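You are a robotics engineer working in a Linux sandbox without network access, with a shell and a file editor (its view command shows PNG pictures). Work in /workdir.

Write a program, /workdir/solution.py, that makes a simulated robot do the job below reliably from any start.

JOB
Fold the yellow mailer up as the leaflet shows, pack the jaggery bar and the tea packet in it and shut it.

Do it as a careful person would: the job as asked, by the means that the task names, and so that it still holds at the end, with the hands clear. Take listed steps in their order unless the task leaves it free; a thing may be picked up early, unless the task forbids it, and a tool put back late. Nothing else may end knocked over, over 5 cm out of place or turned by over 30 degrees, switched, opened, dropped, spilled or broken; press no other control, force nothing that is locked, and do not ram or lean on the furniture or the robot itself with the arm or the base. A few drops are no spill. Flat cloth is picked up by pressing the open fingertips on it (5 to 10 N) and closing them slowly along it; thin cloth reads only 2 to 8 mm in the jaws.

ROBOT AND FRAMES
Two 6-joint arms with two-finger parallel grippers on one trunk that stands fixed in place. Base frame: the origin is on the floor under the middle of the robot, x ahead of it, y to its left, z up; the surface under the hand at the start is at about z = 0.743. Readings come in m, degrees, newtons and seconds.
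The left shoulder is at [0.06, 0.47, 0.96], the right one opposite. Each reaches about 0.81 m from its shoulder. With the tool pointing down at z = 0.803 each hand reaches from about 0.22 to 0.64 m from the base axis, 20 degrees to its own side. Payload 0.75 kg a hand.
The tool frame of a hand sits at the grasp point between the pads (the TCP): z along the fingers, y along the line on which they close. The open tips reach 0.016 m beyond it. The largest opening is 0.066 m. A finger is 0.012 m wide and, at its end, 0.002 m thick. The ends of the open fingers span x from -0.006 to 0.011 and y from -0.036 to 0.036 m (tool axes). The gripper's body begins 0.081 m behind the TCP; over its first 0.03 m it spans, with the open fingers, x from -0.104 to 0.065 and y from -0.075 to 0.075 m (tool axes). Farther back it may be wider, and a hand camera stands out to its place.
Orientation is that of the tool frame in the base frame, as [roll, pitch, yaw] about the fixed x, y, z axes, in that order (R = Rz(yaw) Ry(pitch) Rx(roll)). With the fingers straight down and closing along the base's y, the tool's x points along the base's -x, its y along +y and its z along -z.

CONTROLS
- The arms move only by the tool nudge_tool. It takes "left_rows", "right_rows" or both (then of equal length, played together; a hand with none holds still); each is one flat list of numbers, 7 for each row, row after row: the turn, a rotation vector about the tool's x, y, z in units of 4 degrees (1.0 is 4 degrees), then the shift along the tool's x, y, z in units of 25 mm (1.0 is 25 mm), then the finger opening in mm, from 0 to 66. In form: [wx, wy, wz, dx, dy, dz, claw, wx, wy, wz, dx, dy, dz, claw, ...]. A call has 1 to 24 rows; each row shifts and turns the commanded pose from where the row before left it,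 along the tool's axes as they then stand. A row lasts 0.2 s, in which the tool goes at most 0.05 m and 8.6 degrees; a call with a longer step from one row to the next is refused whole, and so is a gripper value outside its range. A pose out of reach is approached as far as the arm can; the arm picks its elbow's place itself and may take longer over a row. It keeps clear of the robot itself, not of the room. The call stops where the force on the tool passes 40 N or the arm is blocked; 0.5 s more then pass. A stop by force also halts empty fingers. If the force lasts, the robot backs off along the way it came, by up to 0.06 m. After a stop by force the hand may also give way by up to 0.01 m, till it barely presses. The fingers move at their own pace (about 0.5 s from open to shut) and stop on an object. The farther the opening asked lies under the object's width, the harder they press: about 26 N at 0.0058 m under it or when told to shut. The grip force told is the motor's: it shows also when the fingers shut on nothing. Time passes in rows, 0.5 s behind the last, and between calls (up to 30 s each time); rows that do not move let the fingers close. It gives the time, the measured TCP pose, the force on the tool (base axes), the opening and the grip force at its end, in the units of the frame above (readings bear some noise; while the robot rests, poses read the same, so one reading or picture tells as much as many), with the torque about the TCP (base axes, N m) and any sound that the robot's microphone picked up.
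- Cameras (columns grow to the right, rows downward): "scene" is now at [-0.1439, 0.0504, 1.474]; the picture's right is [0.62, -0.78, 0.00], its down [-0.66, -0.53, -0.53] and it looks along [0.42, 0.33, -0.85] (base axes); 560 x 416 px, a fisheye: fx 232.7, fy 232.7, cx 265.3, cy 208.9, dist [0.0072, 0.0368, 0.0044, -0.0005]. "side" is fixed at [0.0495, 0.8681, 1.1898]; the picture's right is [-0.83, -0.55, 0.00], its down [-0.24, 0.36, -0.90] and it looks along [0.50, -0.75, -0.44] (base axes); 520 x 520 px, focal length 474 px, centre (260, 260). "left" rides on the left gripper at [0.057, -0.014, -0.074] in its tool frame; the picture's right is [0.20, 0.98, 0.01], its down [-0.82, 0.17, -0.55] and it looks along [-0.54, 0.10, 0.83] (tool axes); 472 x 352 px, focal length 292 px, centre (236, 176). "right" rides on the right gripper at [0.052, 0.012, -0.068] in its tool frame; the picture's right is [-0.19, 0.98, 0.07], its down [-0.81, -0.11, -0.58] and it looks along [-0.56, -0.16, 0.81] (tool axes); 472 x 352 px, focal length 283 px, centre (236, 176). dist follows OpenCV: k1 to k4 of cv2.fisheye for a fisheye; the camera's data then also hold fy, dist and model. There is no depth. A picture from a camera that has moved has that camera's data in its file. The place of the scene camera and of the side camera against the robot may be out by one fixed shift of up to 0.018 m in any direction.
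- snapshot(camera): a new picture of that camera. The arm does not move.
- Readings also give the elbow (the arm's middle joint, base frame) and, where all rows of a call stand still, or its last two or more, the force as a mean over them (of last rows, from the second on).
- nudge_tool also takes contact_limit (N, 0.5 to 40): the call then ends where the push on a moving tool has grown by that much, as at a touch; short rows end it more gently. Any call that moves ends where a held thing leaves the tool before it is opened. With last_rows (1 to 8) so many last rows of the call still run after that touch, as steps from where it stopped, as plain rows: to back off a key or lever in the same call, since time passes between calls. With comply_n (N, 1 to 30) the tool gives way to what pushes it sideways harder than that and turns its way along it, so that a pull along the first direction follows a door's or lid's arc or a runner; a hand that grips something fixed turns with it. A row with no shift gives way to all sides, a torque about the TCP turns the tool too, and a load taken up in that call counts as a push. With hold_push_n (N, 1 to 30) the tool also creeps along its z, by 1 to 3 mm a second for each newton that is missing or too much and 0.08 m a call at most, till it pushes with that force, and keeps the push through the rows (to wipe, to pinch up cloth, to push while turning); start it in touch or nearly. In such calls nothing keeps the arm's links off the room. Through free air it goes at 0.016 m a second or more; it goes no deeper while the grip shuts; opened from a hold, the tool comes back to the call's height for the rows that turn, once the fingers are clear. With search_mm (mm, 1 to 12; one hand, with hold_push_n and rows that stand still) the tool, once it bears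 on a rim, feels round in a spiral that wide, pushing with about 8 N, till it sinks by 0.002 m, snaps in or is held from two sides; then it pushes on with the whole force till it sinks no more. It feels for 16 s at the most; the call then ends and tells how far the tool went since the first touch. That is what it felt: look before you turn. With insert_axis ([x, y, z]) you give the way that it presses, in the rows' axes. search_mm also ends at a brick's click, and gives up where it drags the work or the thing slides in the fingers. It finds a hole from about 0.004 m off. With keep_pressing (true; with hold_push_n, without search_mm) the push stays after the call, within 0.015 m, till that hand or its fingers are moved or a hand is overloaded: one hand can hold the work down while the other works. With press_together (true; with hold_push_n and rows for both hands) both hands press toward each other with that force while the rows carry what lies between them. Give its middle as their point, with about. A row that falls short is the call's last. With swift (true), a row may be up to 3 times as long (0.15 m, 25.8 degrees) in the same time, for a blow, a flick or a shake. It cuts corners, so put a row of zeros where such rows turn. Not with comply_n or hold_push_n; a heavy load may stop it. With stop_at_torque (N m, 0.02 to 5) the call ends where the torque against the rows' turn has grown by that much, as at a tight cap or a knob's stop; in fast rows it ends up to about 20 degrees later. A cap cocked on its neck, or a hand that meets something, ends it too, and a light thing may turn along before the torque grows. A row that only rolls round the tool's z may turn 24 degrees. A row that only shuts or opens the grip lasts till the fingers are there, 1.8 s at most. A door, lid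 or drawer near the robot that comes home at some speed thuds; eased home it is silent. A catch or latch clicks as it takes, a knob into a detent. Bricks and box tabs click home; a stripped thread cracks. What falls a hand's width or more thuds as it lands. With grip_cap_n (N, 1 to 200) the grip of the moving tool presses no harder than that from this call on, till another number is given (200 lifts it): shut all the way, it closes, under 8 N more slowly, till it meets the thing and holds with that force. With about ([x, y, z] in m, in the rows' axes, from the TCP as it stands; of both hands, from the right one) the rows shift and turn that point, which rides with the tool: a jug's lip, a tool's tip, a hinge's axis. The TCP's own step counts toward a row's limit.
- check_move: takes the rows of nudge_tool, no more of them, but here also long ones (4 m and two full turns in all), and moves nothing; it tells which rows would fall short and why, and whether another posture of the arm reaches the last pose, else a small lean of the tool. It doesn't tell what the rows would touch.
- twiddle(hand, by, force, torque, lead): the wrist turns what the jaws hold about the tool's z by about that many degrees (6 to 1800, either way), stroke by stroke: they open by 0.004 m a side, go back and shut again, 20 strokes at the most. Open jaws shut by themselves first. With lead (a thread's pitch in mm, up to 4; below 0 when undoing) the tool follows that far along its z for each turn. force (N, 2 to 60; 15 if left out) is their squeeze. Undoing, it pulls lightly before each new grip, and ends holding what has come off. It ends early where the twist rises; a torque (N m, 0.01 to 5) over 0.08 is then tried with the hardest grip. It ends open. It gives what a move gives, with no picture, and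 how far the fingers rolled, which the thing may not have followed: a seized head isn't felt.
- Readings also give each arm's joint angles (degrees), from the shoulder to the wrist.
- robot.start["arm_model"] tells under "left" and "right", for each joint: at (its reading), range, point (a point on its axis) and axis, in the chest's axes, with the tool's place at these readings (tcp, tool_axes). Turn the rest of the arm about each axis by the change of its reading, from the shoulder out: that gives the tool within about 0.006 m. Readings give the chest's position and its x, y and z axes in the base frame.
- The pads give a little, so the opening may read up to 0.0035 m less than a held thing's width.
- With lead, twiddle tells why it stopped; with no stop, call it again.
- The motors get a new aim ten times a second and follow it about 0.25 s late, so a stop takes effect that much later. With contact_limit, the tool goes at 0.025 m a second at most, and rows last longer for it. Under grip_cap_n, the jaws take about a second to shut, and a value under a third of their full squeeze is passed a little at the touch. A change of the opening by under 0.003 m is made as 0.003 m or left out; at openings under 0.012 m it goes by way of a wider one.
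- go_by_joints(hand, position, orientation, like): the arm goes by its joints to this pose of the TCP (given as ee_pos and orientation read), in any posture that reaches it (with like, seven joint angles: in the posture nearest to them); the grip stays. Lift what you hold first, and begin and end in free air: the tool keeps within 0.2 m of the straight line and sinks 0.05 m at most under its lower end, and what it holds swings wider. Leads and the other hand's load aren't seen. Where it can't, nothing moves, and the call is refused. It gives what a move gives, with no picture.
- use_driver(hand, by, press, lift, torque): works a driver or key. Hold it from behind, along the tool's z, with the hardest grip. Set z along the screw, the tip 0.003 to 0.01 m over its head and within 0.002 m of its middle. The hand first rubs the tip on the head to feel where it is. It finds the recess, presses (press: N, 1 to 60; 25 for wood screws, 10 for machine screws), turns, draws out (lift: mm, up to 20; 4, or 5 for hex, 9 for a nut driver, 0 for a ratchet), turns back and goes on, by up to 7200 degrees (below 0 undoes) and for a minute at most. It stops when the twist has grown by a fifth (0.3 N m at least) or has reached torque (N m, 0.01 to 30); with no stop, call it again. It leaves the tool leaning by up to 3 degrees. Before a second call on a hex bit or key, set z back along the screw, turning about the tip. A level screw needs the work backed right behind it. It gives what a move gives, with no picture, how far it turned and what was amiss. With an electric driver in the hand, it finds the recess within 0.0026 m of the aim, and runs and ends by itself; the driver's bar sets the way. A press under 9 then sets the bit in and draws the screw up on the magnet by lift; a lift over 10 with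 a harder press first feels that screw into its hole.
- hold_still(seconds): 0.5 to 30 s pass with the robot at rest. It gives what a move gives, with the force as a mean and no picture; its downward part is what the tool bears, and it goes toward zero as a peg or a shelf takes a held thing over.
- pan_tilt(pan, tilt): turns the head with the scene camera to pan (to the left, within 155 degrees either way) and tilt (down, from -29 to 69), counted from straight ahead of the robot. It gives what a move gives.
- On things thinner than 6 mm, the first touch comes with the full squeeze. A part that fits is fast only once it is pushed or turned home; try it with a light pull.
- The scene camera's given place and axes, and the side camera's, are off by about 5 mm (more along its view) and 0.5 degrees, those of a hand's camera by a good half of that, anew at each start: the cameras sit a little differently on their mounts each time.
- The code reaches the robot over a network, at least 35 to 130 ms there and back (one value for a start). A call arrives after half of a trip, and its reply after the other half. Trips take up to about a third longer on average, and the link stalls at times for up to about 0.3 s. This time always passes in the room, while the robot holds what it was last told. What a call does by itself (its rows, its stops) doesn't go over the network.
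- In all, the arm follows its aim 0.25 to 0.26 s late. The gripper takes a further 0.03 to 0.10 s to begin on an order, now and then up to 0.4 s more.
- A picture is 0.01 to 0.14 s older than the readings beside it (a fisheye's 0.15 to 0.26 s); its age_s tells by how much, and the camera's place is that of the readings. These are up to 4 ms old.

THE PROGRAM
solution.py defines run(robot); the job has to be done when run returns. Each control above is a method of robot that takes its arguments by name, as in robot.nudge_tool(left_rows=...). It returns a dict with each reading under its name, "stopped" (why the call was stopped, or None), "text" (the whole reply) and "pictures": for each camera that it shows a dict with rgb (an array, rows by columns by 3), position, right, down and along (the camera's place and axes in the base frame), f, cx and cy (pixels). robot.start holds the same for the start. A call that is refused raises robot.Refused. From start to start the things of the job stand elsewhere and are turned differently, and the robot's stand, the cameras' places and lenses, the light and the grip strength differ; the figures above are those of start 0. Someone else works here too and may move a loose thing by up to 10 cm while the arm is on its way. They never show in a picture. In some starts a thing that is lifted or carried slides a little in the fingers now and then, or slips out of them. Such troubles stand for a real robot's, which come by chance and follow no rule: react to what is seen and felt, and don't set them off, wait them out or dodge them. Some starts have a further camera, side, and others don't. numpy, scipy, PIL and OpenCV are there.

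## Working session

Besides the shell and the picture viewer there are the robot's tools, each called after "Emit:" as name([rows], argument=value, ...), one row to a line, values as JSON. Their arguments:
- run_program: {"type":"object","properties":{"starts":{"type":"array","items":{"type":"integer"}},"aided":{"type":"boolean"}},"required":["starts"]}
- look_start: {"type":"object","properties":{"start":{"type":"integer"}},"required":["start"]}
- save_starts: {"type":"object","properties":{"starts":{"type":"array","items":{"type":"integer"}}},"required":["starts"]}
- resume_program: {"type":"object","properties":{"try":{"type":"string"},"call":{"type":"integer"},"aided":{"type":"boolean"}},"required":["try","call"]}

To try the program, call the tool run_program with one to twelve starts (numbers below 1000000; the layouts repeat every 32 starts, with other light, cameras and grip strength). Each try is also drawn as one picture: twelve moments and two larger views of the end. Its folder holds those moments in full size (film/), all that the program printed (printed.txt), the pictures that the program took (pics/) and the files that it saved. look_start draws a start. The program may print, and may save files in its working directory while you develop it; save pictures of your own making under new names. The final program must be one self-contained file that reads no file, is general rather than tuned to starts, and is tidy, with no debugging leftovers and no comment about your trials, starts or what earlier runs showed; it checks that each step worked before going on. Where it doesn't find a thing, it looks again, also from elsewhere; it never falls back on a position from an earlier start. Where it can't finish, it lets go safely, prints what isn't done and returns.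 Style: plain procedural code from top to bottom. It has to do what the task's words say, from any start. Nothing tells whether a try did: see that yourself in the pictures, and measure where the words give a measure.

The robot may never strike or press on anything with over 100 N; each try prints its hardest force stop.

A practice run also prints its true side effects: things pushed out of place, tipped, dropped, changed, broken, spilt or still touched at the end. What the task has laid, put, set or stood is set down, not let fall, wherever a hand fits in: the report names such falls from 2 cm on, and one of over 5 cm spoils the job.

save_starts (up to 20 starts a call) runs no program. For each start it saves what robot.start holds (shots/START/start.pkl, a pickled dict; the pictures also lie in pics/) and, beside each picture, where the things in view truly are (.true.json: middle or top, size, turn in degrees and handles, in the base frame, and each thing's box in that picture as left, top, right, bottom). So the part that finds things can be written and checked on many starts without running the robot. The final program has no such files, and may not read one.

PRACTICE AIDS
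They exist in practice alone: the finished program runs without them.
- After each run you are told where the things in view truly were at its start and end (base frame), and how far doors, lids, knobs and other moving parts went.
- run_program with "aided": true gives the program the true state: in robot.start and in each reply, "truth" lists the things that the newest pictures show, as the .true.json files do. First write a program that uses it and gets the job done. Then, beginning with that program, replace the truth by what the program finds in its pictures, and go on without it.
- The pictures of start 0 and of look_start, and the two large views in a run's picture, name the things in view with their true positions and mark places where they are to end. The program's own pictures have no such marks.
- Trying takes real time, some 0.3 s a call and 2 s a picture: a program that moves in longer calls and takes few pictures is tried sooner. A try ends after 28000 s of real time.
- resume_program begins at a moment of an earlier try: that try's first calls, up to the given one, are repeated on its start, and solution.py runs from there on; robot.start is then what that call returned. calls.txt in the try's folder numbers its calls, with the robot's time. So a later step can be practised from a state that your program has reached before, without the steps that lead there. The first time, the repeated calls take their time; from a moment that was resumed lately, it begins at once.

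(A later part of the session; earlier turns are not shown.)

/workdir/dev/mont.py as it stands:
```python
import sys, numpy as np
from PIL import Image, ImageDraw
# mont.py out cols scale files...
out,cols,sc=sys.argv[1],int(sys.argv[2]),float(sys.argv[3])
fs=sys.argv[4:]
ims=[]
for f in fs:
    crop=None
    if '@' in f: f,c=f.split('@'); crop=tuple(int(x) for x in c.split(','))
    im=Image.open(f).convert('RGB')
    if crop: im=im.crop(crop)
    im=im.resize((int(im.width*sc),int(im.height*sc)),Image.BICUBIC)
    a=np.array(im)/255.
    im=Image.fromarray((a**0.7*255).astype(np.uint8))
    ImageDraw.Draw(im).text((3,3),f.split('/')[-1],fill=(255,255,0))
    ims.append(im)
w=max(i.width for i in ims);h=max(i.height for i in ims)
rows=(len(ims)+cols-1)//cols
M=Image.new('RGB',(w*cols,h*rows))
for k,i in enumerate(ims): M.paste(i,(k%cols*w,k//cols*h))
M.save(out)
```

View /workdir/dev/m2.png

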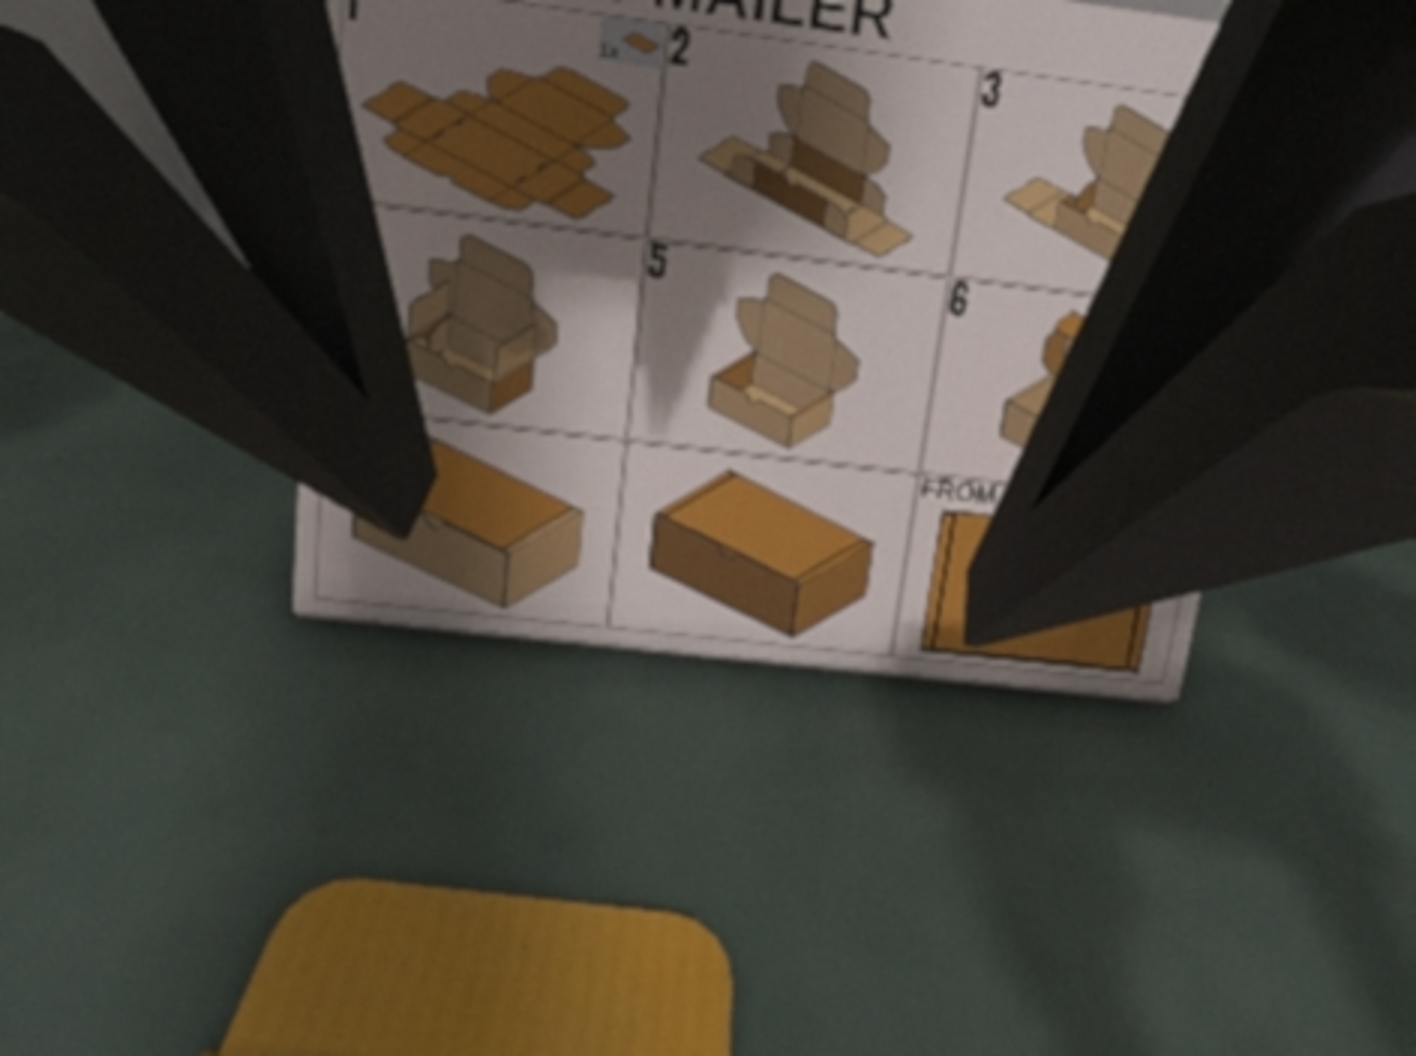

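View /workdir/dev/m.png

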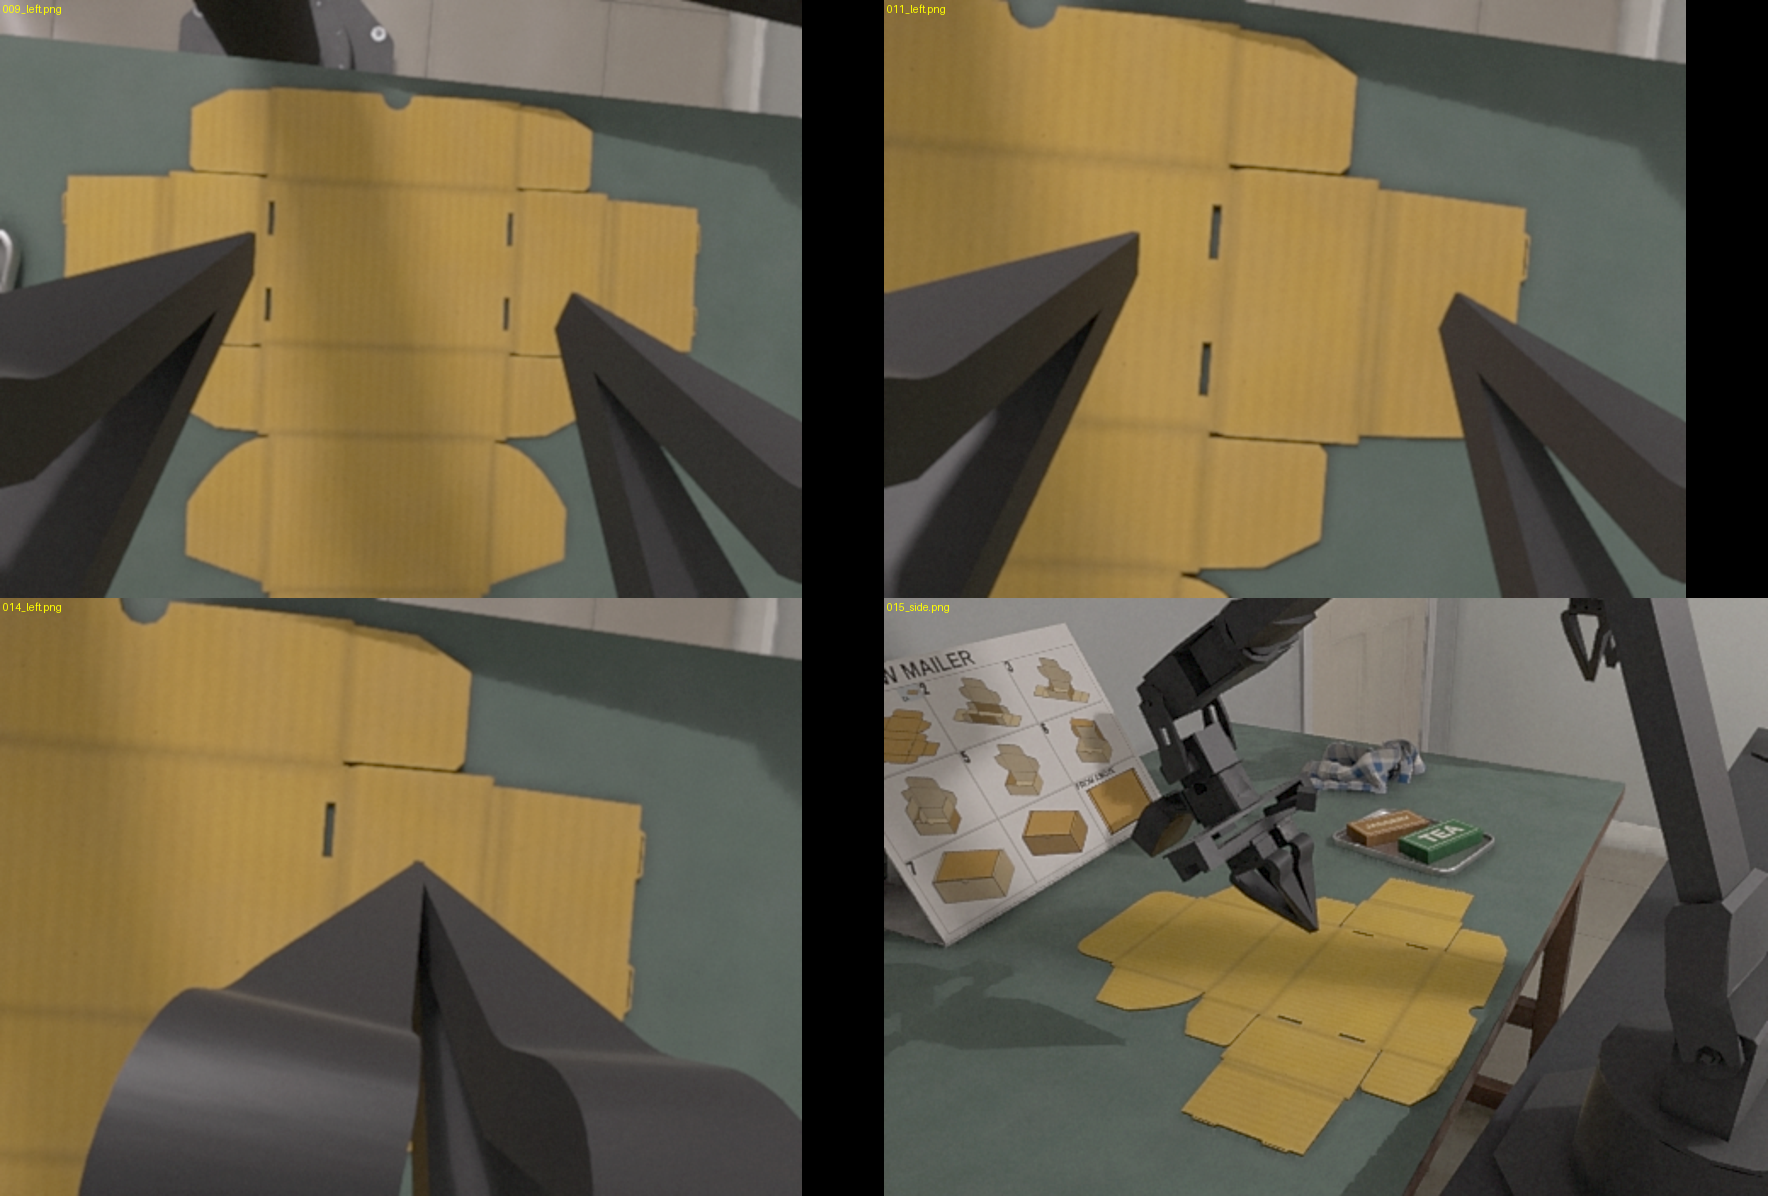

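```bash
cd /workdir && cat > dev/util.py <<'E'
import json, numpy as np, cv2, pickle
from PIL import Image
from scipy.spatial.transform import Rotation as Rot
np.set_printoptions(precision=4,suppress=True,linewidth=200)
def loadpic(f):
    d=json.load(open(f.replace('.png','.json')))
    d={k:(np.array(v) if isinstance(v,list) else v) for k,v in d.items()}
    d['rgb']=np.array(Image.open(f).convert('RGB'))
    return d
def camT(p):
    R=np.array([p['right'],p['down'],p['along']]).T
    u,_,vt=np.linalg.svd(R)
    T=np.eye(4);T[:3,:3]=u@vt;T[:3,3]=p['position'];return T
def projc(p,C):
    if p.get('model')=='fisheye':
        r=np.hypot(C[...,0],C[...,1])+1e-12; th=np.arctan2(r,C[...,2]);k=p['dist']
        d=th*(1+k[0]*th**2+k[1]*th**4+k[2]*th**6+k[3]*th**8)/r
        return np.stack([p['cx']+p['f']*d*C[...,0],p['cy']+p['fy']*d*C[...,1]],-1)
    z=np.maximum(C[...,2],1e-4)
    return np.stack([p['cx']+p['f']*C[...,0]/z,p['cy']+p['f']*C[...,1]/z],-1)
def proj(p,P,T=None):
    if T is None: T=camT(p)
    return projc(p,(np.asarray(P)-T[:3,3])@T[:3,:3])
E
cat > dev/rect.py <<'E'
from util import *
p=loadpic('/workdir/runs/003_start0/pics/009_left.png')
a=np.radians(8.6);c=np.array([0.3953,0.2792,0.7458])
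R=Rot.from_euler('z',a).as_matrix()
s=3
ys,xs=np.meshgrid(np.arange(250,-250,-1/s),np.arange(310,-140,-1/s))
P=np.stack([xs,ys,0*xs],-1)/1000@R.T+c
uv=proj(p,P).astype(np.float32)-0.5
im=cv2.remap(p['rgb'],uv[...,0],uv[...,1],cv2.INTER_CUBIC)
im=((im/255.)**0.7*255).astype(np.uint8)
def pt(x,y): return (int((250-y)*s),int((310-x)*s))
for x in(-124,-59,59,124.2,238.3):
    for y in(-93.3,93.3): cv2.drawMarker(im,pt(x,y),(255,0,0),0,10)
for x in(-59,59):
    for y in(-158.3,158.3,-165.1,165.1): cv2.drawMarker(im,pt(x,y),(255,0,0),0,10)
Image.fromarray(im).save('m.png')
E
cd dev; python3 rect.py; MUJOCO_GL=egl python3 -c "
import mujoco
m=mujoco.MjModel.from_xml_string('<mujoco><worldbody><geom size=\"1\"/></worldbody></mujoco>')
print(mujoco.__version__)
r=mujoco.Renderer(m)
print('ok')" 2>&1 | tail -2;  MUJOCO_GL=osmesa python3 -c "
import mujoco
m=mujoco.MjModel.from_xml_string('<mujoco><worldbody><geom size=\"1\"/></worldbody></mujoco>')
r=mujoco.Renderer(m)
print('ok')" 2>&1 | tail -2
```

```text
                         ^^^^^^^^^^^^^^^^^^^^^^^^^^^^^^
AttributeError: 'NoneType' object has no attribute 'eglQueryString'
                                        ^^^^^^^^^^^^^^^^
AttributeError: 'NoneType' object has no attribute 'glGetError'
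```

View /workdir/dev/m.png

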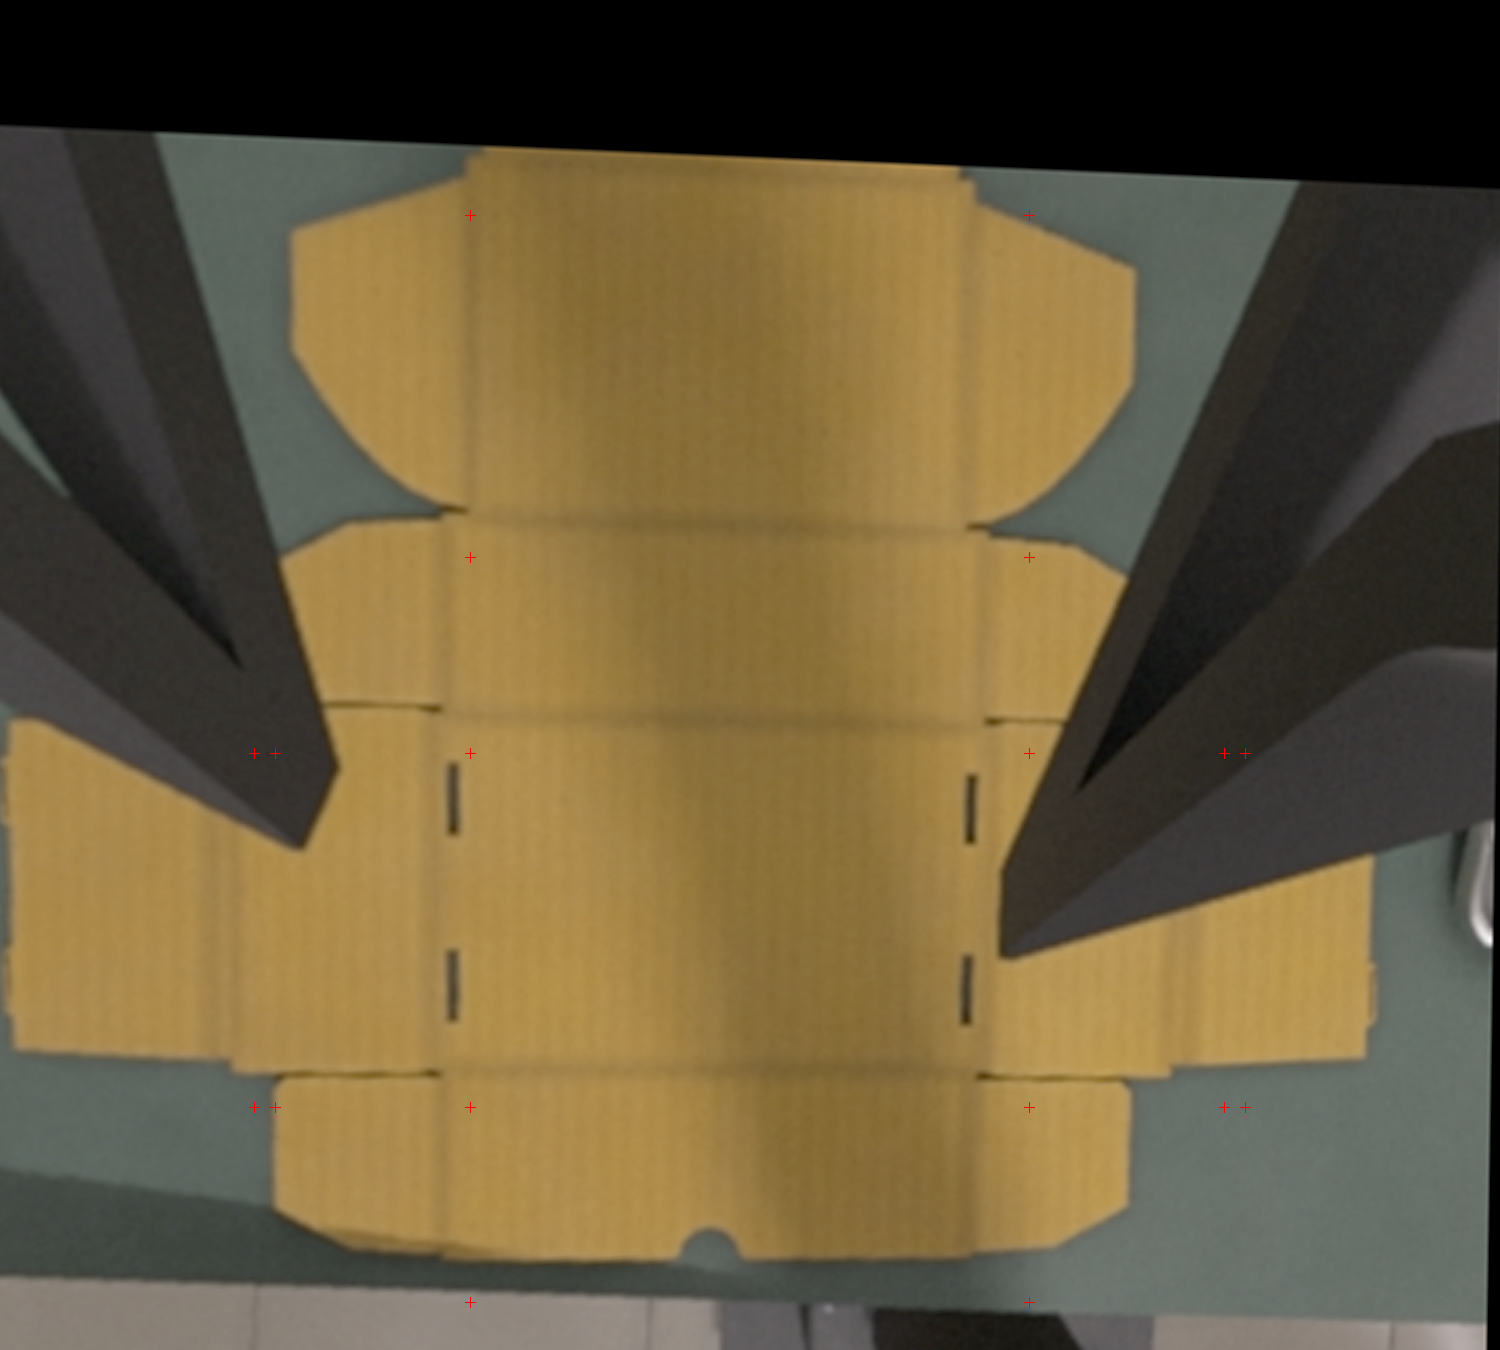

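```bash
cd /workdir && cat > dev/explib.py <<'E'
import numpy as np, pickle
from scipy.spatial.transform import Rotation as Rot, Slerp
np.set_printoptions(precision=1,suppress=True,linewidth=220)
H=('left','right')
S={'log':[],'truth':{}}
SHORT={'front wall':'F','back wall':'B','lid':'lid','tuck flap':'tuck','left outer wall':'Lo','left wall top':'Lt','left inner wall':'Li','right outer wall':'Ro','right wall top':'Rt','right inner wall':'Ri','left front ear':'Lfe','left back ear':'Lbe','right front ear':'Rfe','right back ear':'Rbe','left lid wing':'Lw','right lid wing':'Rw'}
def unit(v): v=np.asarray(v,float); return v/np.linalg.norm(v)
def pose(r,h):
    return np.array(r[h+'_ee_pos']), Rot.from_euler('xyz',r[h+'_orientation'],degrees=True).as_matrix()
def note(r,tag=''):
    if 'time' in r: S['r']=r
    S['fresh']=set()
    for t in r.get('truth',[]): S['truth'][t['name']]=t; S['fresh'].add(t['name'])
    S['log'].append(dict(tag=tag,cmd={h:tuple(S['cmd'][h]) for h in H},**{k:v for k,v in r.items() if k!='text'}))
def init(robot):
    S['robot']=robot; r=robot.start
    S['cmd']={h:[*pose(r,h),min(66,r[h+'_width']*1000)] for h in H}
    note(r,'start')
def save(): pickle.dump(S['log'],open('log.pkl','wb'))
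def snap(*cams):
    for c in cams:
        note(S['robot'].snapshot(camera=c),'snap')
def frame():
    m=S['truth']['yellow mailer']
    S['M']=(np.array(m['centre'])-[0,0,0.0015],Rot.from_euler('z',m['yaw']+90,degrees=True).as_matrix())
def ori(z,y):
    z=unit(z);y=np.asarray(y,float);y=unit(y-z*(y@z));return np.array([np.cross(y,z),y,z]).T
def lean(az,tilt):
    a,t=np.radians([az,tilt]);return np.array([np.cos(a)*np.sin(t),np.sin(a)*np.sin(t),-np.cos(t)])
def W(p,R,w=0,off=(0,0,16)):
    c,Rm=S['M'];Rw=Rm@R
    return [c+Rm@np.array(p,float)/1000-Rw@np.array(off,float)/1000,Rw,w]
def tip(h,off=(0,0,16)):
    p,R=pose(S['r'],h);c,Rm=S['M']
    return Rm.T@(p+R@np.array(off)/1000-c)*1000
def state(tag=''):
    T=S['truth'];m=T['yellow mailer'];c,Rm=S['M'];r=S['r']
    s=' '.join(f"{v}={T['yellow mailer '+k]['now']:.0f}" for k,v in SHORT.items() if 'yellow mailer '+k in S['fresh'] and abs(T['yellow mailer '+k]['now'])>0.5)
    print(f"{len(S['log'])-1} {tag} L{tip('left')} f{Rm.T@r['left_ft_force']} R{tip('right')} f{Rm.T@r['right_ft_force']} M{Rm.T@(np.array(m['centre'])-c)*1000} {m['yaw']:.0f} t{m['tilt']} | {s}",r['stopped'] or '', *[l for l in r['text'].split('\n') if 'sound' in l or 'heard' in l])
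def go(left=None,right=None,v=0.2,wv=40,n=None,**kw):
    paths={h:g for h,g in (('left',left),('right',right)) if g is not None}
    paths={h:(g if isinstance(g[0],(list,tuple)) else [g]) for h,g in paths.items()}
    K=max(len(g) for g in paths.values())
    seq={h:[] for h in paths};cur={h:S['cmd'][h] for h in paths}
    for k in range(K):
        tg={h:g[min(k,len(g)-1)] for h,g in paths.items()}
        m=n or int(np.ceil(max(max(np.linalg.norm(tg[h][0]-cur[h][0])/(v*.2),np.degrees(Rot.from_matrix(cur[h][1].T@tg[h][1]).magnitude())/(wv*.2),1e-3) for h in paths)))
        for h in paths:
            rv=Rot.from_matrix(cur[h][1].T@tg[h][1]).as_rotvec()
            for i in range(1,m+1):
                f=i/m
                seq[h].append([cur[h][0]*(1-f)+tg[h][0]*f,cur[h][1]@Rot.from_rotvec(rv*f).as_matrix(),cur[h][2]*(1-f)+tg[h][2]*f])
        cur=tg
    N=len(next(iter(seq.values())))
    for i in range(0,N,24):
        a={};before={h:(S['cmd'][h],pose(S['r'],h)) for h in paths}
        for h in paths:
            rows=[]
            for q in seq[h][i:i+24]:
                p,R,_=S['cmd'][h]
                rows+=[*np.degrees(Rot.from_matrix(R.T@q[1]).as_rotvec())/4,*(R.T@(q[0]-p)/.025),min(66,max(0,q[2]))]
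                S['cmd'][h]=q
            a[h+'_rows']=[float(x) for x in rows]
        r=S['robot'].nudge_tool(**a,**kw)
        if r['stopped']:
            for h in paths: S['cmd'][h]=[*pose(r,h),S['cmd'][h][2]]
        note(r,'go')
        if r['stopped']: print('STOP',r['stopped']);break
    return r
def hold(t): note(S['robot'].hold_still(seconds=t),'hold')
def run(robot):
    init(robot)
    try: main(robot)
    finally: save()
E
cat > dev/e1.py <<'E'
def main(robot):
    frame()
    Rr=ori(lean(70,25),[-1,0,0])
    Rl=ori(lean(-90,45),[0,1,0]) if 0 else ori(lean(-90,45),[0,-1,0])
    Rl=ori(lean(-90,40),[1,0,0])
    go(W([0,250,60],Rl),W([0,-40,60],Rr,66));state('above')
    for z in(10,5,2,-1,-4,-7):
        go(W([0,250,z+3],Rl),W([0,-40,z],Rr,66),v=.05);state(f'z{z}')
    snap('left','side')
    go(W([0,250,0],Rl));state()
    for y,z in((235,0),(230,0),(226,0),(222,1),(218,3),(214,6),(205,10),(190,15)):
        go(W([0,y,z],Rl),v=.03);state(f'{y} {z}')
    snap('left','side')
    for y,z in((170,15),(150,15),(140,20),(130,25),(120,30),(110,35),(100,40),(90,40)):
        go(W([0,y,z],Rl),v=.05);state(f'{y} {z}')
    snap('left','side')
    go(W([0,200,40],Rl),v=.1);state('back')
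    for t in(1,2,5,10,20): hold(t);state('hold')
    snap('left','side')
E
cat dev/explib.py dev/e1.py > solution.py
```

```text
(no output)
```

Emit:
run_program(starts=[1], aided=true)

```text
start 1: the program ran to its end; ended at 69 s after 38 calls; force stops 1, the hardest at 44 N; side effects: tea mailer is still touched; picture: runs/004_start1/film.png
truly, at the start (base frame, m): yellow mailer middle [0.332, -0.007, 0.744], turned -81.0 degrees; jaggery bar middle [0.347, -0.326, 0.756], turned -119.0 degrees; yellow mailer inside top [0.336, -0.007, 0.745], turned -81.0 degrees; tea packet middle [0.431, -0.342, 0.757], turned 80.0 degrees; yellow mailer back wall middle [0.423, 0.007, 0.744], turned to -0.0 degrees (shut 90.0, open 0.0); parcel tray middle [0.389, -0.334, 0.749], turned -100.0 degrees; yellow mailer left outer wall middle [0.313, 0.117, 0.744], turned to -0.0 degrees (shut 90.0, open 0.0); yellow mailer left back ear middle [0.404, 0.121, 0.744], turned to 0.0 degrees (shut 90.0, open 0.0); yellow mailer right inner wall middle [0.362, -0.202, 0.744], turned to 0.0 degrees (shut 90.0, open 0.0); yellow mailer front wall middle [0.242, -0.021, 0.744], turned to 0.0 degrees (shut 90.0, open 0.0); yellow mailer left wall top middle [0.308, 0.153, 0.744], turned to 0.0 degrees (shut 90.0, open 0.0); yellow mailer right wall top middle [0.357, -0.167, 0.744], turned to 0.0 degrees (shut 90.0, open 0.0); yellow mailer left front ear middle [0.226, 0.094, 0.744], turned to -0.0 degrees (shut 90.0, open 0.0); yellow mailer lid middle [0.512, 0.02, 0.744], turned to -0.0 degrees (shut 90.0, open 0.0); yellow mailer right back ear middle [0.439, -0.109, 0.744], turned to 0.0 degrees (shut 90.0, open 0.0); yellow mailer right outer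 wall middle [0.351, -0.132, 0.744], turned to -0.0 degrees (shut 90.0, open 0.0)
truly, at the end (base frame, m): yellow mailer middle [0.339, -0.014, 0.744], turned -82.0 degrees; jaggery bar middle [0.347, -0.326, 0.756], turned -119.0 degrees; yellow mailer inside top [0.343, -0.013, 0.745], turned -82.0 degrees; tea packet middle [0.431, -0.342, 0.757], turned 80.0 degrees; yellow mailer left inner wall middle [0.312, 0.181, 0.744], turned to 0.0 degrees (shut 90.0, open 0.0); yellow mailer left wall top middle [0.317, 0.146, 0.744], turned to -0.0 degrees (shut 90.0, open 0.0); yellow mailer right outer wall middle [0.356, -0.139, 0.744], turned to -0.0 degrees (shut 90.0, open 0.0); yellow mailer back wall middle [0.429, -0.001, 0.744], turned to -0.0 degrees (shut 90.0, open 0.0); yellow mailer left outer wall middle [0.321, 0.111, 0.744], turned to 0.0 degrees (shut 90.0, open 0.0); yellow mailer front wall middle [0.248, -0.026, 0.744], turned to 0.1 degrees (shut 90.0, open 0.0); yellow mailer right back ear middle [0.444, -0.117, 0.744], turned to 0.0 degrees (shut 90.0, open 0.0); yellow mailer right wall top middle [0.361, -0.174, 0.744], turned to -0.0 degrees (shut 90.0, open 0.0); yellow mailer right front ear middle [0.265, -0.141, 0.744], turned to 0.0 degrees (shut 90.0, open 0.0); yellow mailer left front ear middle [0.233, 0.089, 0.744], turned to 0.0 degrees (shut 90.0, open 0.0); yellow mailer left back ear middle [0.412, 0.114, 0.744], turned to 0.0 degrees (shut 90.0, open 0.0); yellow mailer right inner wall middle [0.365, -0.209, 0.744], turned to 0.0 degrees (shut 90.0, open 0.0)
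truly, parts that move: yellow mailer back wall turns from 90 (shut) to 0 (open) degrees: -0 at the start, -0 to -0 on the way, -0 at the end; yellow mailer left outer wall turns from 90 (shut) to 0 (open) degrees: -0 at the start, -0 to -0 on the way, 0 at the end; yellow mailer left back ear turns from 90 (shut) to 0 (open) degrees: 0 at the start, 0 to 0 on the way, 0 at the end; yellow mailer right inner wall turns from 90 (shut) to 0 (open) degrees: 0 at the start, 0 to 0 on the way, 0 at the end; yellow mailer front wall turns from 90 (shut) to 0 (open) degrees: 0 at the start, 0 to 0.1 on the way, 0.1 at the end; yellow mailer left wall top turns from 90 (shut) to 0 (open) degrees: 0 at the start, -0.1 to 0 on the way, -0 at the end; yellow mailer right wall top turns from 90 (shut) to 0 (open) degrees: 0 at the start, 0 to 0 on the way, -0 at the end; yellow mailer left front ear turns from 90 (shut) to 0 (open) degrees: -0 at the start, -0 to -0 on the way, 0 at the end
ed in row 1 (left hand): the force on the tool passed its limit at 44 N (the readings are from after the stop); the commanded pose is now the measured one
14 222 1 L[  0.3 228.6   6.4] f[-0.3  0.2  0.8] R[  5.6 -39.    7.9] f[-1.  -1.9  6.7] M[4.3 1.3 1.5] -82 t0 |  stopped in row 1 (left hand): the force on the tool passed its limit at 44 N (the readings are from after the stop); the commanded pose is now the measured one
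15 218 3 L[  2.  223.8   6.3] f[-4.  15.  16.7] R[  6.7 -39.9   8.3] f[-0.5 -2.6  4.1] M[ 5.6 -2.9  1.5] -82 t0 |  
16 214 6 L[  2.3 220.1   6.7] f[-0.4 12.2 13. ] R[  6.7 -39.8   8.3] f[-0.1 -1.6  4.9] M[ 5.1 -5.9  1.5] -82 t0 |  
17 205 10 L[ -2.7 209.5   7.7] f[-0.8  2.2  0.6] R[  6.6 -39.6   8.4] f[ 1.1 -1.1  1.7] M[ 5.8 -8.   1.5] -82 t0 |  
18 190 15 L[ -3.8 196.    9.7] f[-1.7  2.4 -0.4] R[  6.6 -39.6   8.4] f[ 0.3 -0.2  1.3] M[ 5.8 -8.   1.5] -82 t0 |  
21 170 15 L[  0.1 173.6  15.7] f[-2.4  2.4  1.5] R[  6.6 -39.6   8.4] f[ 0.1 -0.1  0.8] M[ 5.8 -8.   1.5] -82 t0 |  
22 150 15 L[ -0.6 153.5  16.5] f[-2.1  3.4  1.7] R[  6.6 -39.6   8.4] f[0.8 0.5 2.5] M[ 5.8 -8.   1.5] -82 t0 |  
23 140 20 L[ -1.5 144.7  18.2] f[-1.6  1.8  0.6] R[  6.6 -39.6   8.4] f[1.  0.3 1.8] M[ 5.8 -8.   1.5] -82 t0 |  
24 130 25 L[ -2.3 135.6  20.9] f[-1.4  2.   0.2] R[  6.6 -39.6   8.4] f[ 1.3 -0.2  1.7] M[ 5.8 -8.   1.5] -82 t0 |  
25 120 30 L[ -2.1 126.9  24.1] f[-0.8  2.8 -0.7] R[  6.6 -39.6   8.4] f[ 0.2 -0.1  2.3] M[ 5.8 -8.   1.5] -82 t0 |  
26 110 35 L[ -2.3 116.9  27.9] f[-0.4  1.7 -1.7] R[  6.6 -39.6   8.4] f[ 0.2 -0.5  2.4] M[ 5.8 -8.   1.5] -82 t0 |  
27 100 40 L[ -3.7 108.   31.4] f[-0.8  2.7 -0.9] R[  6.6 -39.6   8.4] f[ 2.  -0.4  1.3] M[ 5.8 -8.   1.5] -82 t0 |  
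28 90 40 L[-1.1 95.3 38.5] f[-1.   2.2  1.4] R[  6.6 -39.6   8.4] f[ 0.2 -0.4  1.7] M[ 5.8 -8.   1.5] -82 t0 |  
31 back L[  0.6 200.3  32.9] f[ 3.7 -3.3 -4.3] R[  6.6 -39.5   8.4] f[ 0.7 -0.   1.9] M[ 5.8 -8.   1.5] -82 t0 |  
32 hold L[ -0.2 201.6  33.1] f[ 2.7 -2.  -2.6] R[  6.6 -39.5   8.4] f[ 1.5 -0.5  1. ] M[ 5.8 -8.   1.5] -82 t0 |  
33 hold L[ -0.2 201.6  33.1] f[ 3.5 -3.5 -2.9] R[  6.6 -39.5   8.4] f[1.4 0.1 1.8] M[ 5.8 -8.   1.5] -82 t0 |  
34 hold L[ -0.2 201.6  33.1] f[ 2.2 -1.5 -3.3] R[  6.6 -39.5   8.4] f[0.9 0.9 2.2] M[ 5.8 -8.   1.5] -82 t0 |  
35 hold L[ -0.2 201.6  33.1] f[ 2.7 -3.8 -2.9] R[  6.6 -39.5   8.4] f[ 0.2 -0.1  1.7] M[ 5.8 -8.   1.5] -82 t0 |  
36 hold L[ -0.3 201.6  33.1] f[ 2.4 -3.  -2.5] R[  6.6 -39.5   8.4] f[0.6 0.8 1.2] M[ 5.8 -8.   1.5] -82 t0 |
```

```bash
cd /workdir && head -13 runs/004_start1/printed.txt | cut -c1-200; ls runs/004_start1 runs/004_start1/pics | grep -v json | tr '\n' ' '; cd runs/004_start1/pics; python3 /workdir/dev/mont.py /workdir/dev/m.png 2 1.5 $(ls *.png | grep -v 000 | head -2)
```

```text
1 above L[  3.8 244.   68. ] f[ 1.1 -1.1  1.7] R[  0.1 -44.5  60.7] f[-2.9 -2.4  2.5] M[0.  0.  1.5] -81 t0 |  
2 z10 L[  0.1 248.1  17.8] f[-1.8  1.2  1.9] R[  1.3 -42.   11.8] f[-3.3 -2.1  2.7] M[0.  0.  1.5] -81 t0 |  
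3 z5 L[  0.6 248.1  13. ] f[-2.4  1.7  3.2] R[  1.6 -41.7   8. ] f[-3.3 -3.2  3.3] M[0.  0.  1.5] -81 t0 |  
4 z2 L[  0.8 248.1  10.2] f[-2.5  1.3  3.6] R[  2.4 -40.5   7.7] f[-3.7 -3.4  6.5] M[ 1.  -0.2  1.5] -81 t0 |  
5 z-1 L[  0.2 248.    7.8] f[-2.5  2.4  3.7] R[  3.2 -40.1   7.7] f[-4.2 -5.  10.4] M[1.1 0.8 1.5] -81 t0 |  
6 z-4 L[ -0.1 248.3   4.1] f[-1.8  1.5  3.6] R[  3.9 -39.1   7.9] f[-4.9 -6.7 15.1] M[2.3 1.7 1.5] -81 t0 |  
7 z-7 L[  0.6 247.5   3.8] f[-4.6 10.2 15.3] R[  4.7 -38.3   7.8] f[-5.6 -7.4 17.7] M[2.4 2.7 1.5] -82 t0 |  
10  L[  0.7 247.5   3.9] f[1.  5.8 6.7] R[  4.7 -38.1   7.8] f[-5.7 -7.8 18.6] M[2.4 2.7 1.5] -82 t0 |  
11 235 0 L[ -0.2 232.8   5.6] f[-1.2  2.7  1.9] R[  4.7 -38.    7.8] f[-5.4 -7.8 19.3] M[2.4 2.7 1.5] -82 t0 |  
12 230 0 L[ -0.2 230.4   5.6] f[-4.1 15.3 15.2] R[  4.9 -38.2   7.7] f[-4.7 -7.1 17.2] M[2.4 2.7 1.5] -82 t0 |  
13 226 0 L[ -0.  230.2   5.6] f[-7.4 26.6 26.1] R[  5.  -38.3   7.7] f[-4.5 -8.5 17.7] M[2.4 2.7 1.5] -82 t0 |  
STOP stopped in row 1 (left hand): the force on the tool passed its limit at 44 N (the readings are from after the stop); the commanded pose is now the measured one
14 222 1 L[  0.3 228.6   6.4] f[-0.3  0.2  0.8] R[  5.6 -39.    7.9] f[-1.  -1.9  6.7] M[4.3 1.3 1.5] -82 t0 |  stopped in row 1 (left hand): the force on the tool passed its limit at 44 N (the readin
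runs/004_start1: calls.txt film film.png log.pkl pics printed.txt solution.py  runs/004_start1/pics: 000_left.png 000_right.png 000_scene.png 000_side.png 009_left.png 010_side.png 022_left.png 023_side.png 033_left.png 034_side.png 045_left.png 046_side.png 
```

View /workdir/dev/m.png

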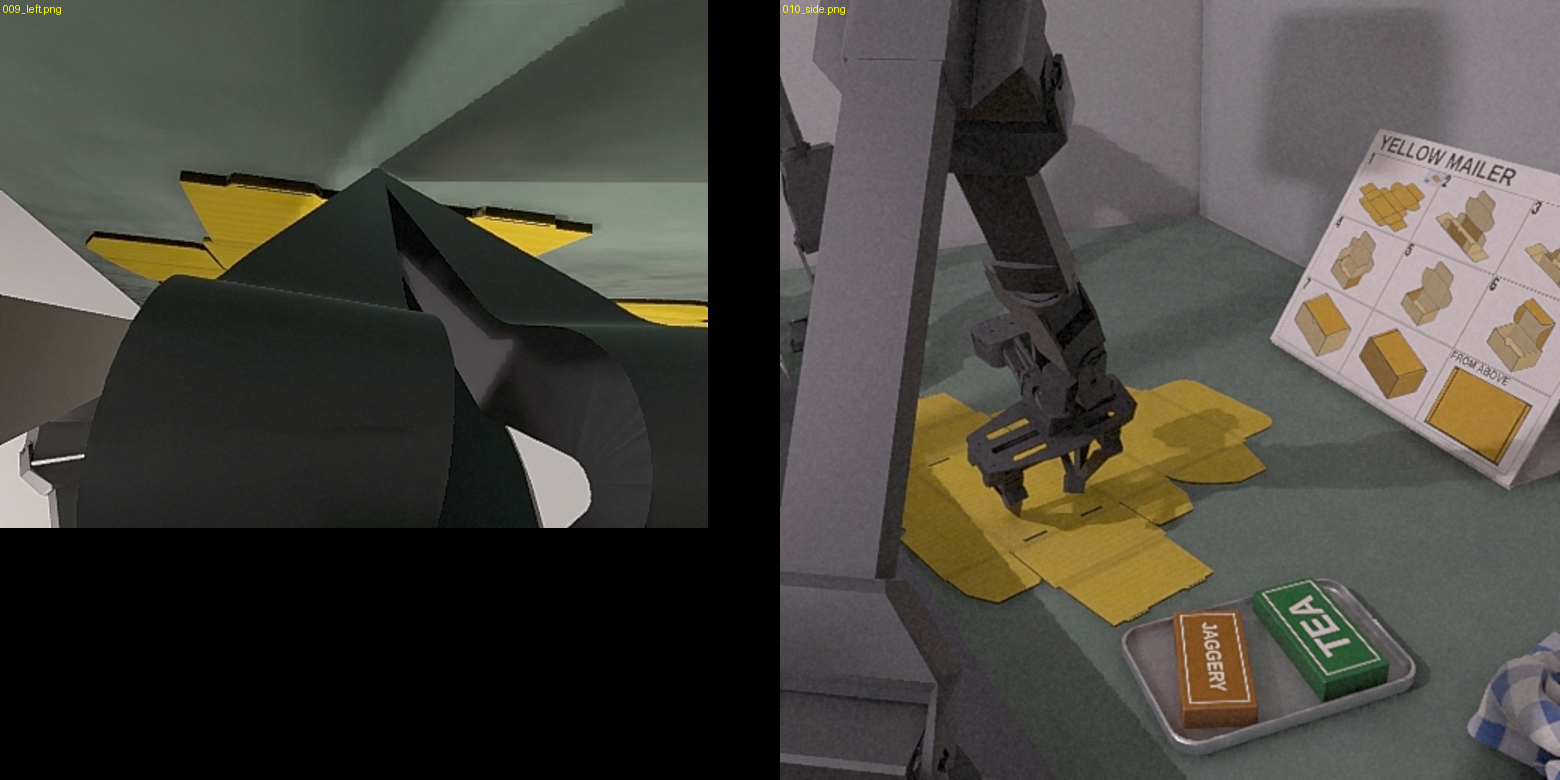

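```bash
cd /workdir && cat > dev/e1.py <<'E'
def main(robot):
    frame()
    Rr=ori(lean(70,25),[-1,0,0])
    Rl=ori(lean(-90,45),[0,1,0])
    w=40;o=(0,w/2+2,16)
    L=lambda y,z:W([0,y,z],Rl,w,o)
    def st(t): state(t+f" tip{tip('left',o)}")
    go(L(250,60),W([0,-40,60],Rr,66));st('above')
    for z in(10,5,2,-1,-4,-7):
        go(L(240,z+3),W([0,-40,max(z,-2)],Rr,66),v=.05);st(f'z{z}')
        if S['r']['left_ft_force'][2]>6: break
    snap('left')
    z0=tip('left',o)[2]
    for y,z in((236,-3),(232,-3),(229,-3),(227,-3),(226,-2),(225,0),(224,3),(222,6),(218,9),(205,10),(190,15)):
        go(L(y,z+z0),v=.03);st(f'{y} {z}')
        if y in(227,222):snap('left')
    snap('left')
    for y,z in((170,15),(150,15),(140,20),(130,25),(120,30)):
        go(L(y,z+z0),v=.05);st(f'{y} {z}')
    snap('left')
    go(L(240,40),v=.1);st('back')
    for t in(1,5,20): hold(t);state('hold')
    snap('left')
E
cat dev/explib.py dev/e1.py > solution.py
```

```text
(no output)
```

Emit:
run_program(starts=[1], aided=true)

```text
start 1: the program ran to its end; ended at 55 s after 33 calls; force stops 0; side effects: tea mailer is still touched; picture: runs/005_start1/film.png
truly, at the start (base frame, m): yellow mailer middle [0.332, -0.007, 0.744], turned -81.0 degrees; jaggery bar middle [0.347, -0.326, 0.756], turned -119.0 degrees; yellow mailer inside top [0.336, -0.007, 0.745], turned -81.0 degrees; tea packet middle [0.431, -0.342, 0.757], turned 80.0 degrees; yellow mailer back wall middle [0.423, 0.007, 0.744], turned to -0.0 degrees (shut 90.0, open 0.0); parcel tray middle [0.389, -0.334, 0.749], turned -100.0 degrees; yellow mailer left outer wall middle [0.313, 0.117, 0.744], turned to -0.0 degrees (shut 90.0, open 0.0); yellow mailer left back ear middle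 [0.404, 0.121, 0.744], turned to 0.0 degrees (shut 90.0, open 0.0); yellow mailer right inner wall middle [0.362, -0.202, 0.744], turned to 0.0 degrees (shut 90.0, open 0.0); yellow mailer front wall middle [0.242, -0.021, 0.744], turned to 0.0 degrees (shut 90.0, open 0.0); yellow mailer left wall top middle [0.308, 0.153, 0.744], turned to 0.0 degrees (shut 90.0, open 0.0); yellow mailer right wall top middle [0.357, -0.167, 0.744], turned to 0.0 degrees (shut 90.0, open 0.0); yellow mailer left front ear middle [0.226, 0.094, 0.744], turned to -0.0 degrees (shut 90.0, open 0.0); yellow mailer lid middle [0.512, 0.02, 0.744], turned to -0.0 degrees (shut 90.0, open 0.0); yellow mailer right back ear middle [0.439, -0.109, 0.744], turned to 0.0 degrees (shut 90.0, open 0.0); yellow mailer right outer wall middle [0.351, -0.132, 0.744], turned to -0.0 degrees (shut 90.0, open 0.0)
truly, at the end (base frame, m): yellow mailer middle [0.334, -0.005, 0.744], turned -81.0 degrees; jaggery bar middle [0.347, -0.326, 0.756], turned -119.0 degrees; yellow mailer inside top [0.338, -0.004, 0.745], turned -81.0 degrees; tea packet middle [0.431, -0.342, 0.757], turned 80.0 degrees; yellow mailer left inner wall middle [0.305, 0.19, 0.744], turned to -0.0 degrees (shut 90.0, open 0.0); yellow mailer right outer wall middle [0.353, -0.129, 0.744], turned to 0.0 degrees (shut 90.0, open 0.0); yellow mailer left wall top middle [0.31, 0.155, 0.744], turned to -0.0 degrees (shut 90.0, open 0.0); yellow mailer back wall middle [0.425, 0.009, 0.744], turned to -0.0 degrees (shut 90.0, open 0.0); yellow mailer right back ear middle [0.44, -0.106, 0.744], turned to 0.0 degrees (shut 90.0, open 0.0); yellow mailer right wall top middle [0.358, -0.165, 0.744], turned to -0.0 degrees (shut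 90.0, open 0.0); yellow mailer front wall middle [0.244, -0.018, 0.744], turned to 0.0 degrees (shut 90.0, open 0.0); yellow mailer right front ear middle [0.262, -0.133, 0.744], turned to 0.0 degrees (shut 90.0, open 0.0); yellow mailer left outer wall middle [0.315, 0.12, 0.744], turned to 0.0 degrees (shut 90.0, open 0.0); yellow mailer right inner wall middle [0.363, -0.2, 0.744], turned to -0.0 degrees (shut 90.0, open 0.0); yellow mailer left front ear middle [0.228, 0.097, 0.744], turned to 0.0 degrees (shut 90.0, open 0.0); yellow mailer left back ear middle [0.406, 0.124, 0.744], turned to 0.0 degrees (shut 90.0, open 0.0)
truly, parts that move: yellow mailer back wall turns from 90 (shut) to 0 (open) degrees: -0 at the start, -0 to -0 on the way, -0 at the end; yellow mailer left outer wall turns from 90 (shut) to 0 (open) degrees: -0 at the start, -0 to -0 on the way, 0 at the end; yellow mailer left back ear turns from 90 (shut) to 0 (open) degrees: 0 at the start, 0 to 0 on the way, 0 at the end; yellow mailer right inner wall turns from 90 (shut) to 0 (open) degrees: 0 at the start, 0 to 0 on the way, -0 at the end; yellow mailer front wall turns from 90 (shut) to 0 (open) degrees: 0 at the start, 0 to 0 on the way, 0 at the end; yellow mailer left wall top turns from 90 (shut) to 0 (open) degrees: 0 at the start, 0 to 0 on the way, -0 at the end; yellow mailer right wall top turns from 90 (shut) to 0 (open) degrees: 0 at the start, 0 to 0 on the way, -0 at the end; yellow mailer left front ear turns from 90 (shut) to 0 (open) degrees: -0 at the start, -0 to -0 on the way, 0 at the end
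 229.8   2.9] L[ -1.3 214.5  18.7] f[-1.   1.6  1.2] R[  3.7 -39.2   7.8] f[-3.6 -3.8 11.1] M[2.3 1.7 1.5] -81 t0 |  
11 229 -3 tip[ -1.7 226.6   3.1] L[ -1.7 211.3  18.9] f[-2.1  2.8  1.4] R[  3.7 -39.2   7.8] f[-4.  -4.4 10.6] M[2.3 1.7 1.5] -81 t0 |  
12 227 -3 tip[ -1.7 225.3   3.4] L[ -1.7 210.   19.2] f[-2.3  1.6  1.5] R[  3.7 -39.2   7.8] f[-2.5 -3.9 10.7] M[2.3 1.7 1.5] -81 t0 |  
14 226 -2 tip[ -1.5 224.3   3.4] L[ -1.4 208.9  19.2] f[-1.6  2.2  0.5] R[  3.7 -39.2   7.8] f[-4.  -3.7 11. ] M[2.3 1.7 1.5] -81 t0 |  
15 225 0 tip[ -2.9 223.3   2.9] L[ -2.7 208.   18.6] f[-2.2  1.3 -0.5] R[  3.7 -39.2   7.8] f[-3.9 -4.7 10.4] M[2.3 1.7 1.5] -81 t0 |  
16 224 3 tip[ -4.7 223.8   2.1] L[ -4.3 208.3  17.7] f[-0.9  0.7 -2.3] R[  3.7 -39.2   7.8] f[-3.8 -3.7  9.4] M[2.3 1.7 1.5] -81 t0 |  
17 222 6 tip[ -5.1 224.4   3.6] L[ -4.7 208.8  19.2] f[-1.8  0.9 -3.7] R[  3.7 -39.2   7.8] f[-4.6 -4.1 10.1] M[2.3 1.7 1.5] -81 t0 |  
19 218 9 tip[ -4.6 220.2   6.2] L[ -4.3 204.7  21.8] f[-1.3  2.1 -3.4] R[  3.7 -39.2   7.8] f[-3.1 -3.5  9.6] M[2.3 1.7 1.5] -81 t0 |  
20 205 10 tip[ -4.5 205.9   9.1] L[ -4.3 190.4  24.7] f[-0.8  2.  -2. ] R[  3.7 -39.2   7.8] f[-3.3 -4.4 10.8] M[2.3 1.7 1.5] -81 t0 |  
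21 190 15 tip[ -5.1 192.1  11.5] L[ -4.8 176.5  27. ] f[-0.7  1.1 -3.8] R[  3.7 -39.2   7.8] f[-3.9 -3.5 10.3] M[2.3 1.7 1.5] -81 t0 |  
23 170 15 tip[ -2.5 170.7  18.1] L[ -2.4 155.2  33.8] f[0.1 2.4 0.4] R[  3.7 -39.2   7.8] f[-3.6 -3.2 10.3] M[2.3 1.7 1.5] -81 t0 |  
24 150 15 tip[ -0.7 149.2  23.2] L[ -0.7 133.9  39. ] f[-2.   3.3  1.9] R[  3.7 -39.1   7.8] f[-3.4 -3.1 10.7] M[2.3 1.7 1.5] -81 t0 |  
25 140 20 tip[ -0.1 139.5  26.2] L[  0.  124.1  41.9] f[-2.1  3.6  1.9] R[  3.8 -39.1   7.8] f[-3.9 -2.9 11.1] M[2.3 1.7 1.5] -81 t0 |  
26 130 25 tip[ -1.2 130.1  29.3] L[ -1.1 114.7  45. ] f[-1.6  2.3 -0.1] R[  3.8 -39.1   7.8] f[-3.7 -3.4 10.2] M[2.3 1.7 1.5] -81 t0 |  
27 120 30 tip[ -2.3 121.5  32.1] L[ -2.1 106.   47.7] f[-2.   2.2  0. ] R[  3.8 -39.1   7.8] f[-3.  -4.5 10.9] M[2.3 1.7 1.5] -81 t0 |  
29 back tip[ -0.3 236.4  38.3] L[ -0.  220.9  53.9] f[ 2.6 -2.5 -2.9] R[  3.8 -39.1   7.8] f[-2.8 -4.6 10.5] M[2.3 1.7 1.5] -81 t0 |  
30 hold L[ -0.1 221.4  54. ] f[ 3.5 -2.9 -3.8] R[  3.8 -39.1   7.8] f[-4.5 -3.9 11.2] M[2.3 1.7 1.5] -81 t0 |  
31 hold L[ -0.1 221.4  54. ] f[ 3.2 -2.5 -4.2] R[  3.8 -39.    7.8] f[-3.1 -2.3  9.9] M[2.3 1.7 1.5] -81 t0 |  
32 hold L[ -0.1 221.4  54. ] f[ 2.4 -3.1 -4.1] R[  4.  -38.9   7.8] f[-3.3 -3.2  9.5] M[2.3 1.7 1.5] -81 t0 |
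```

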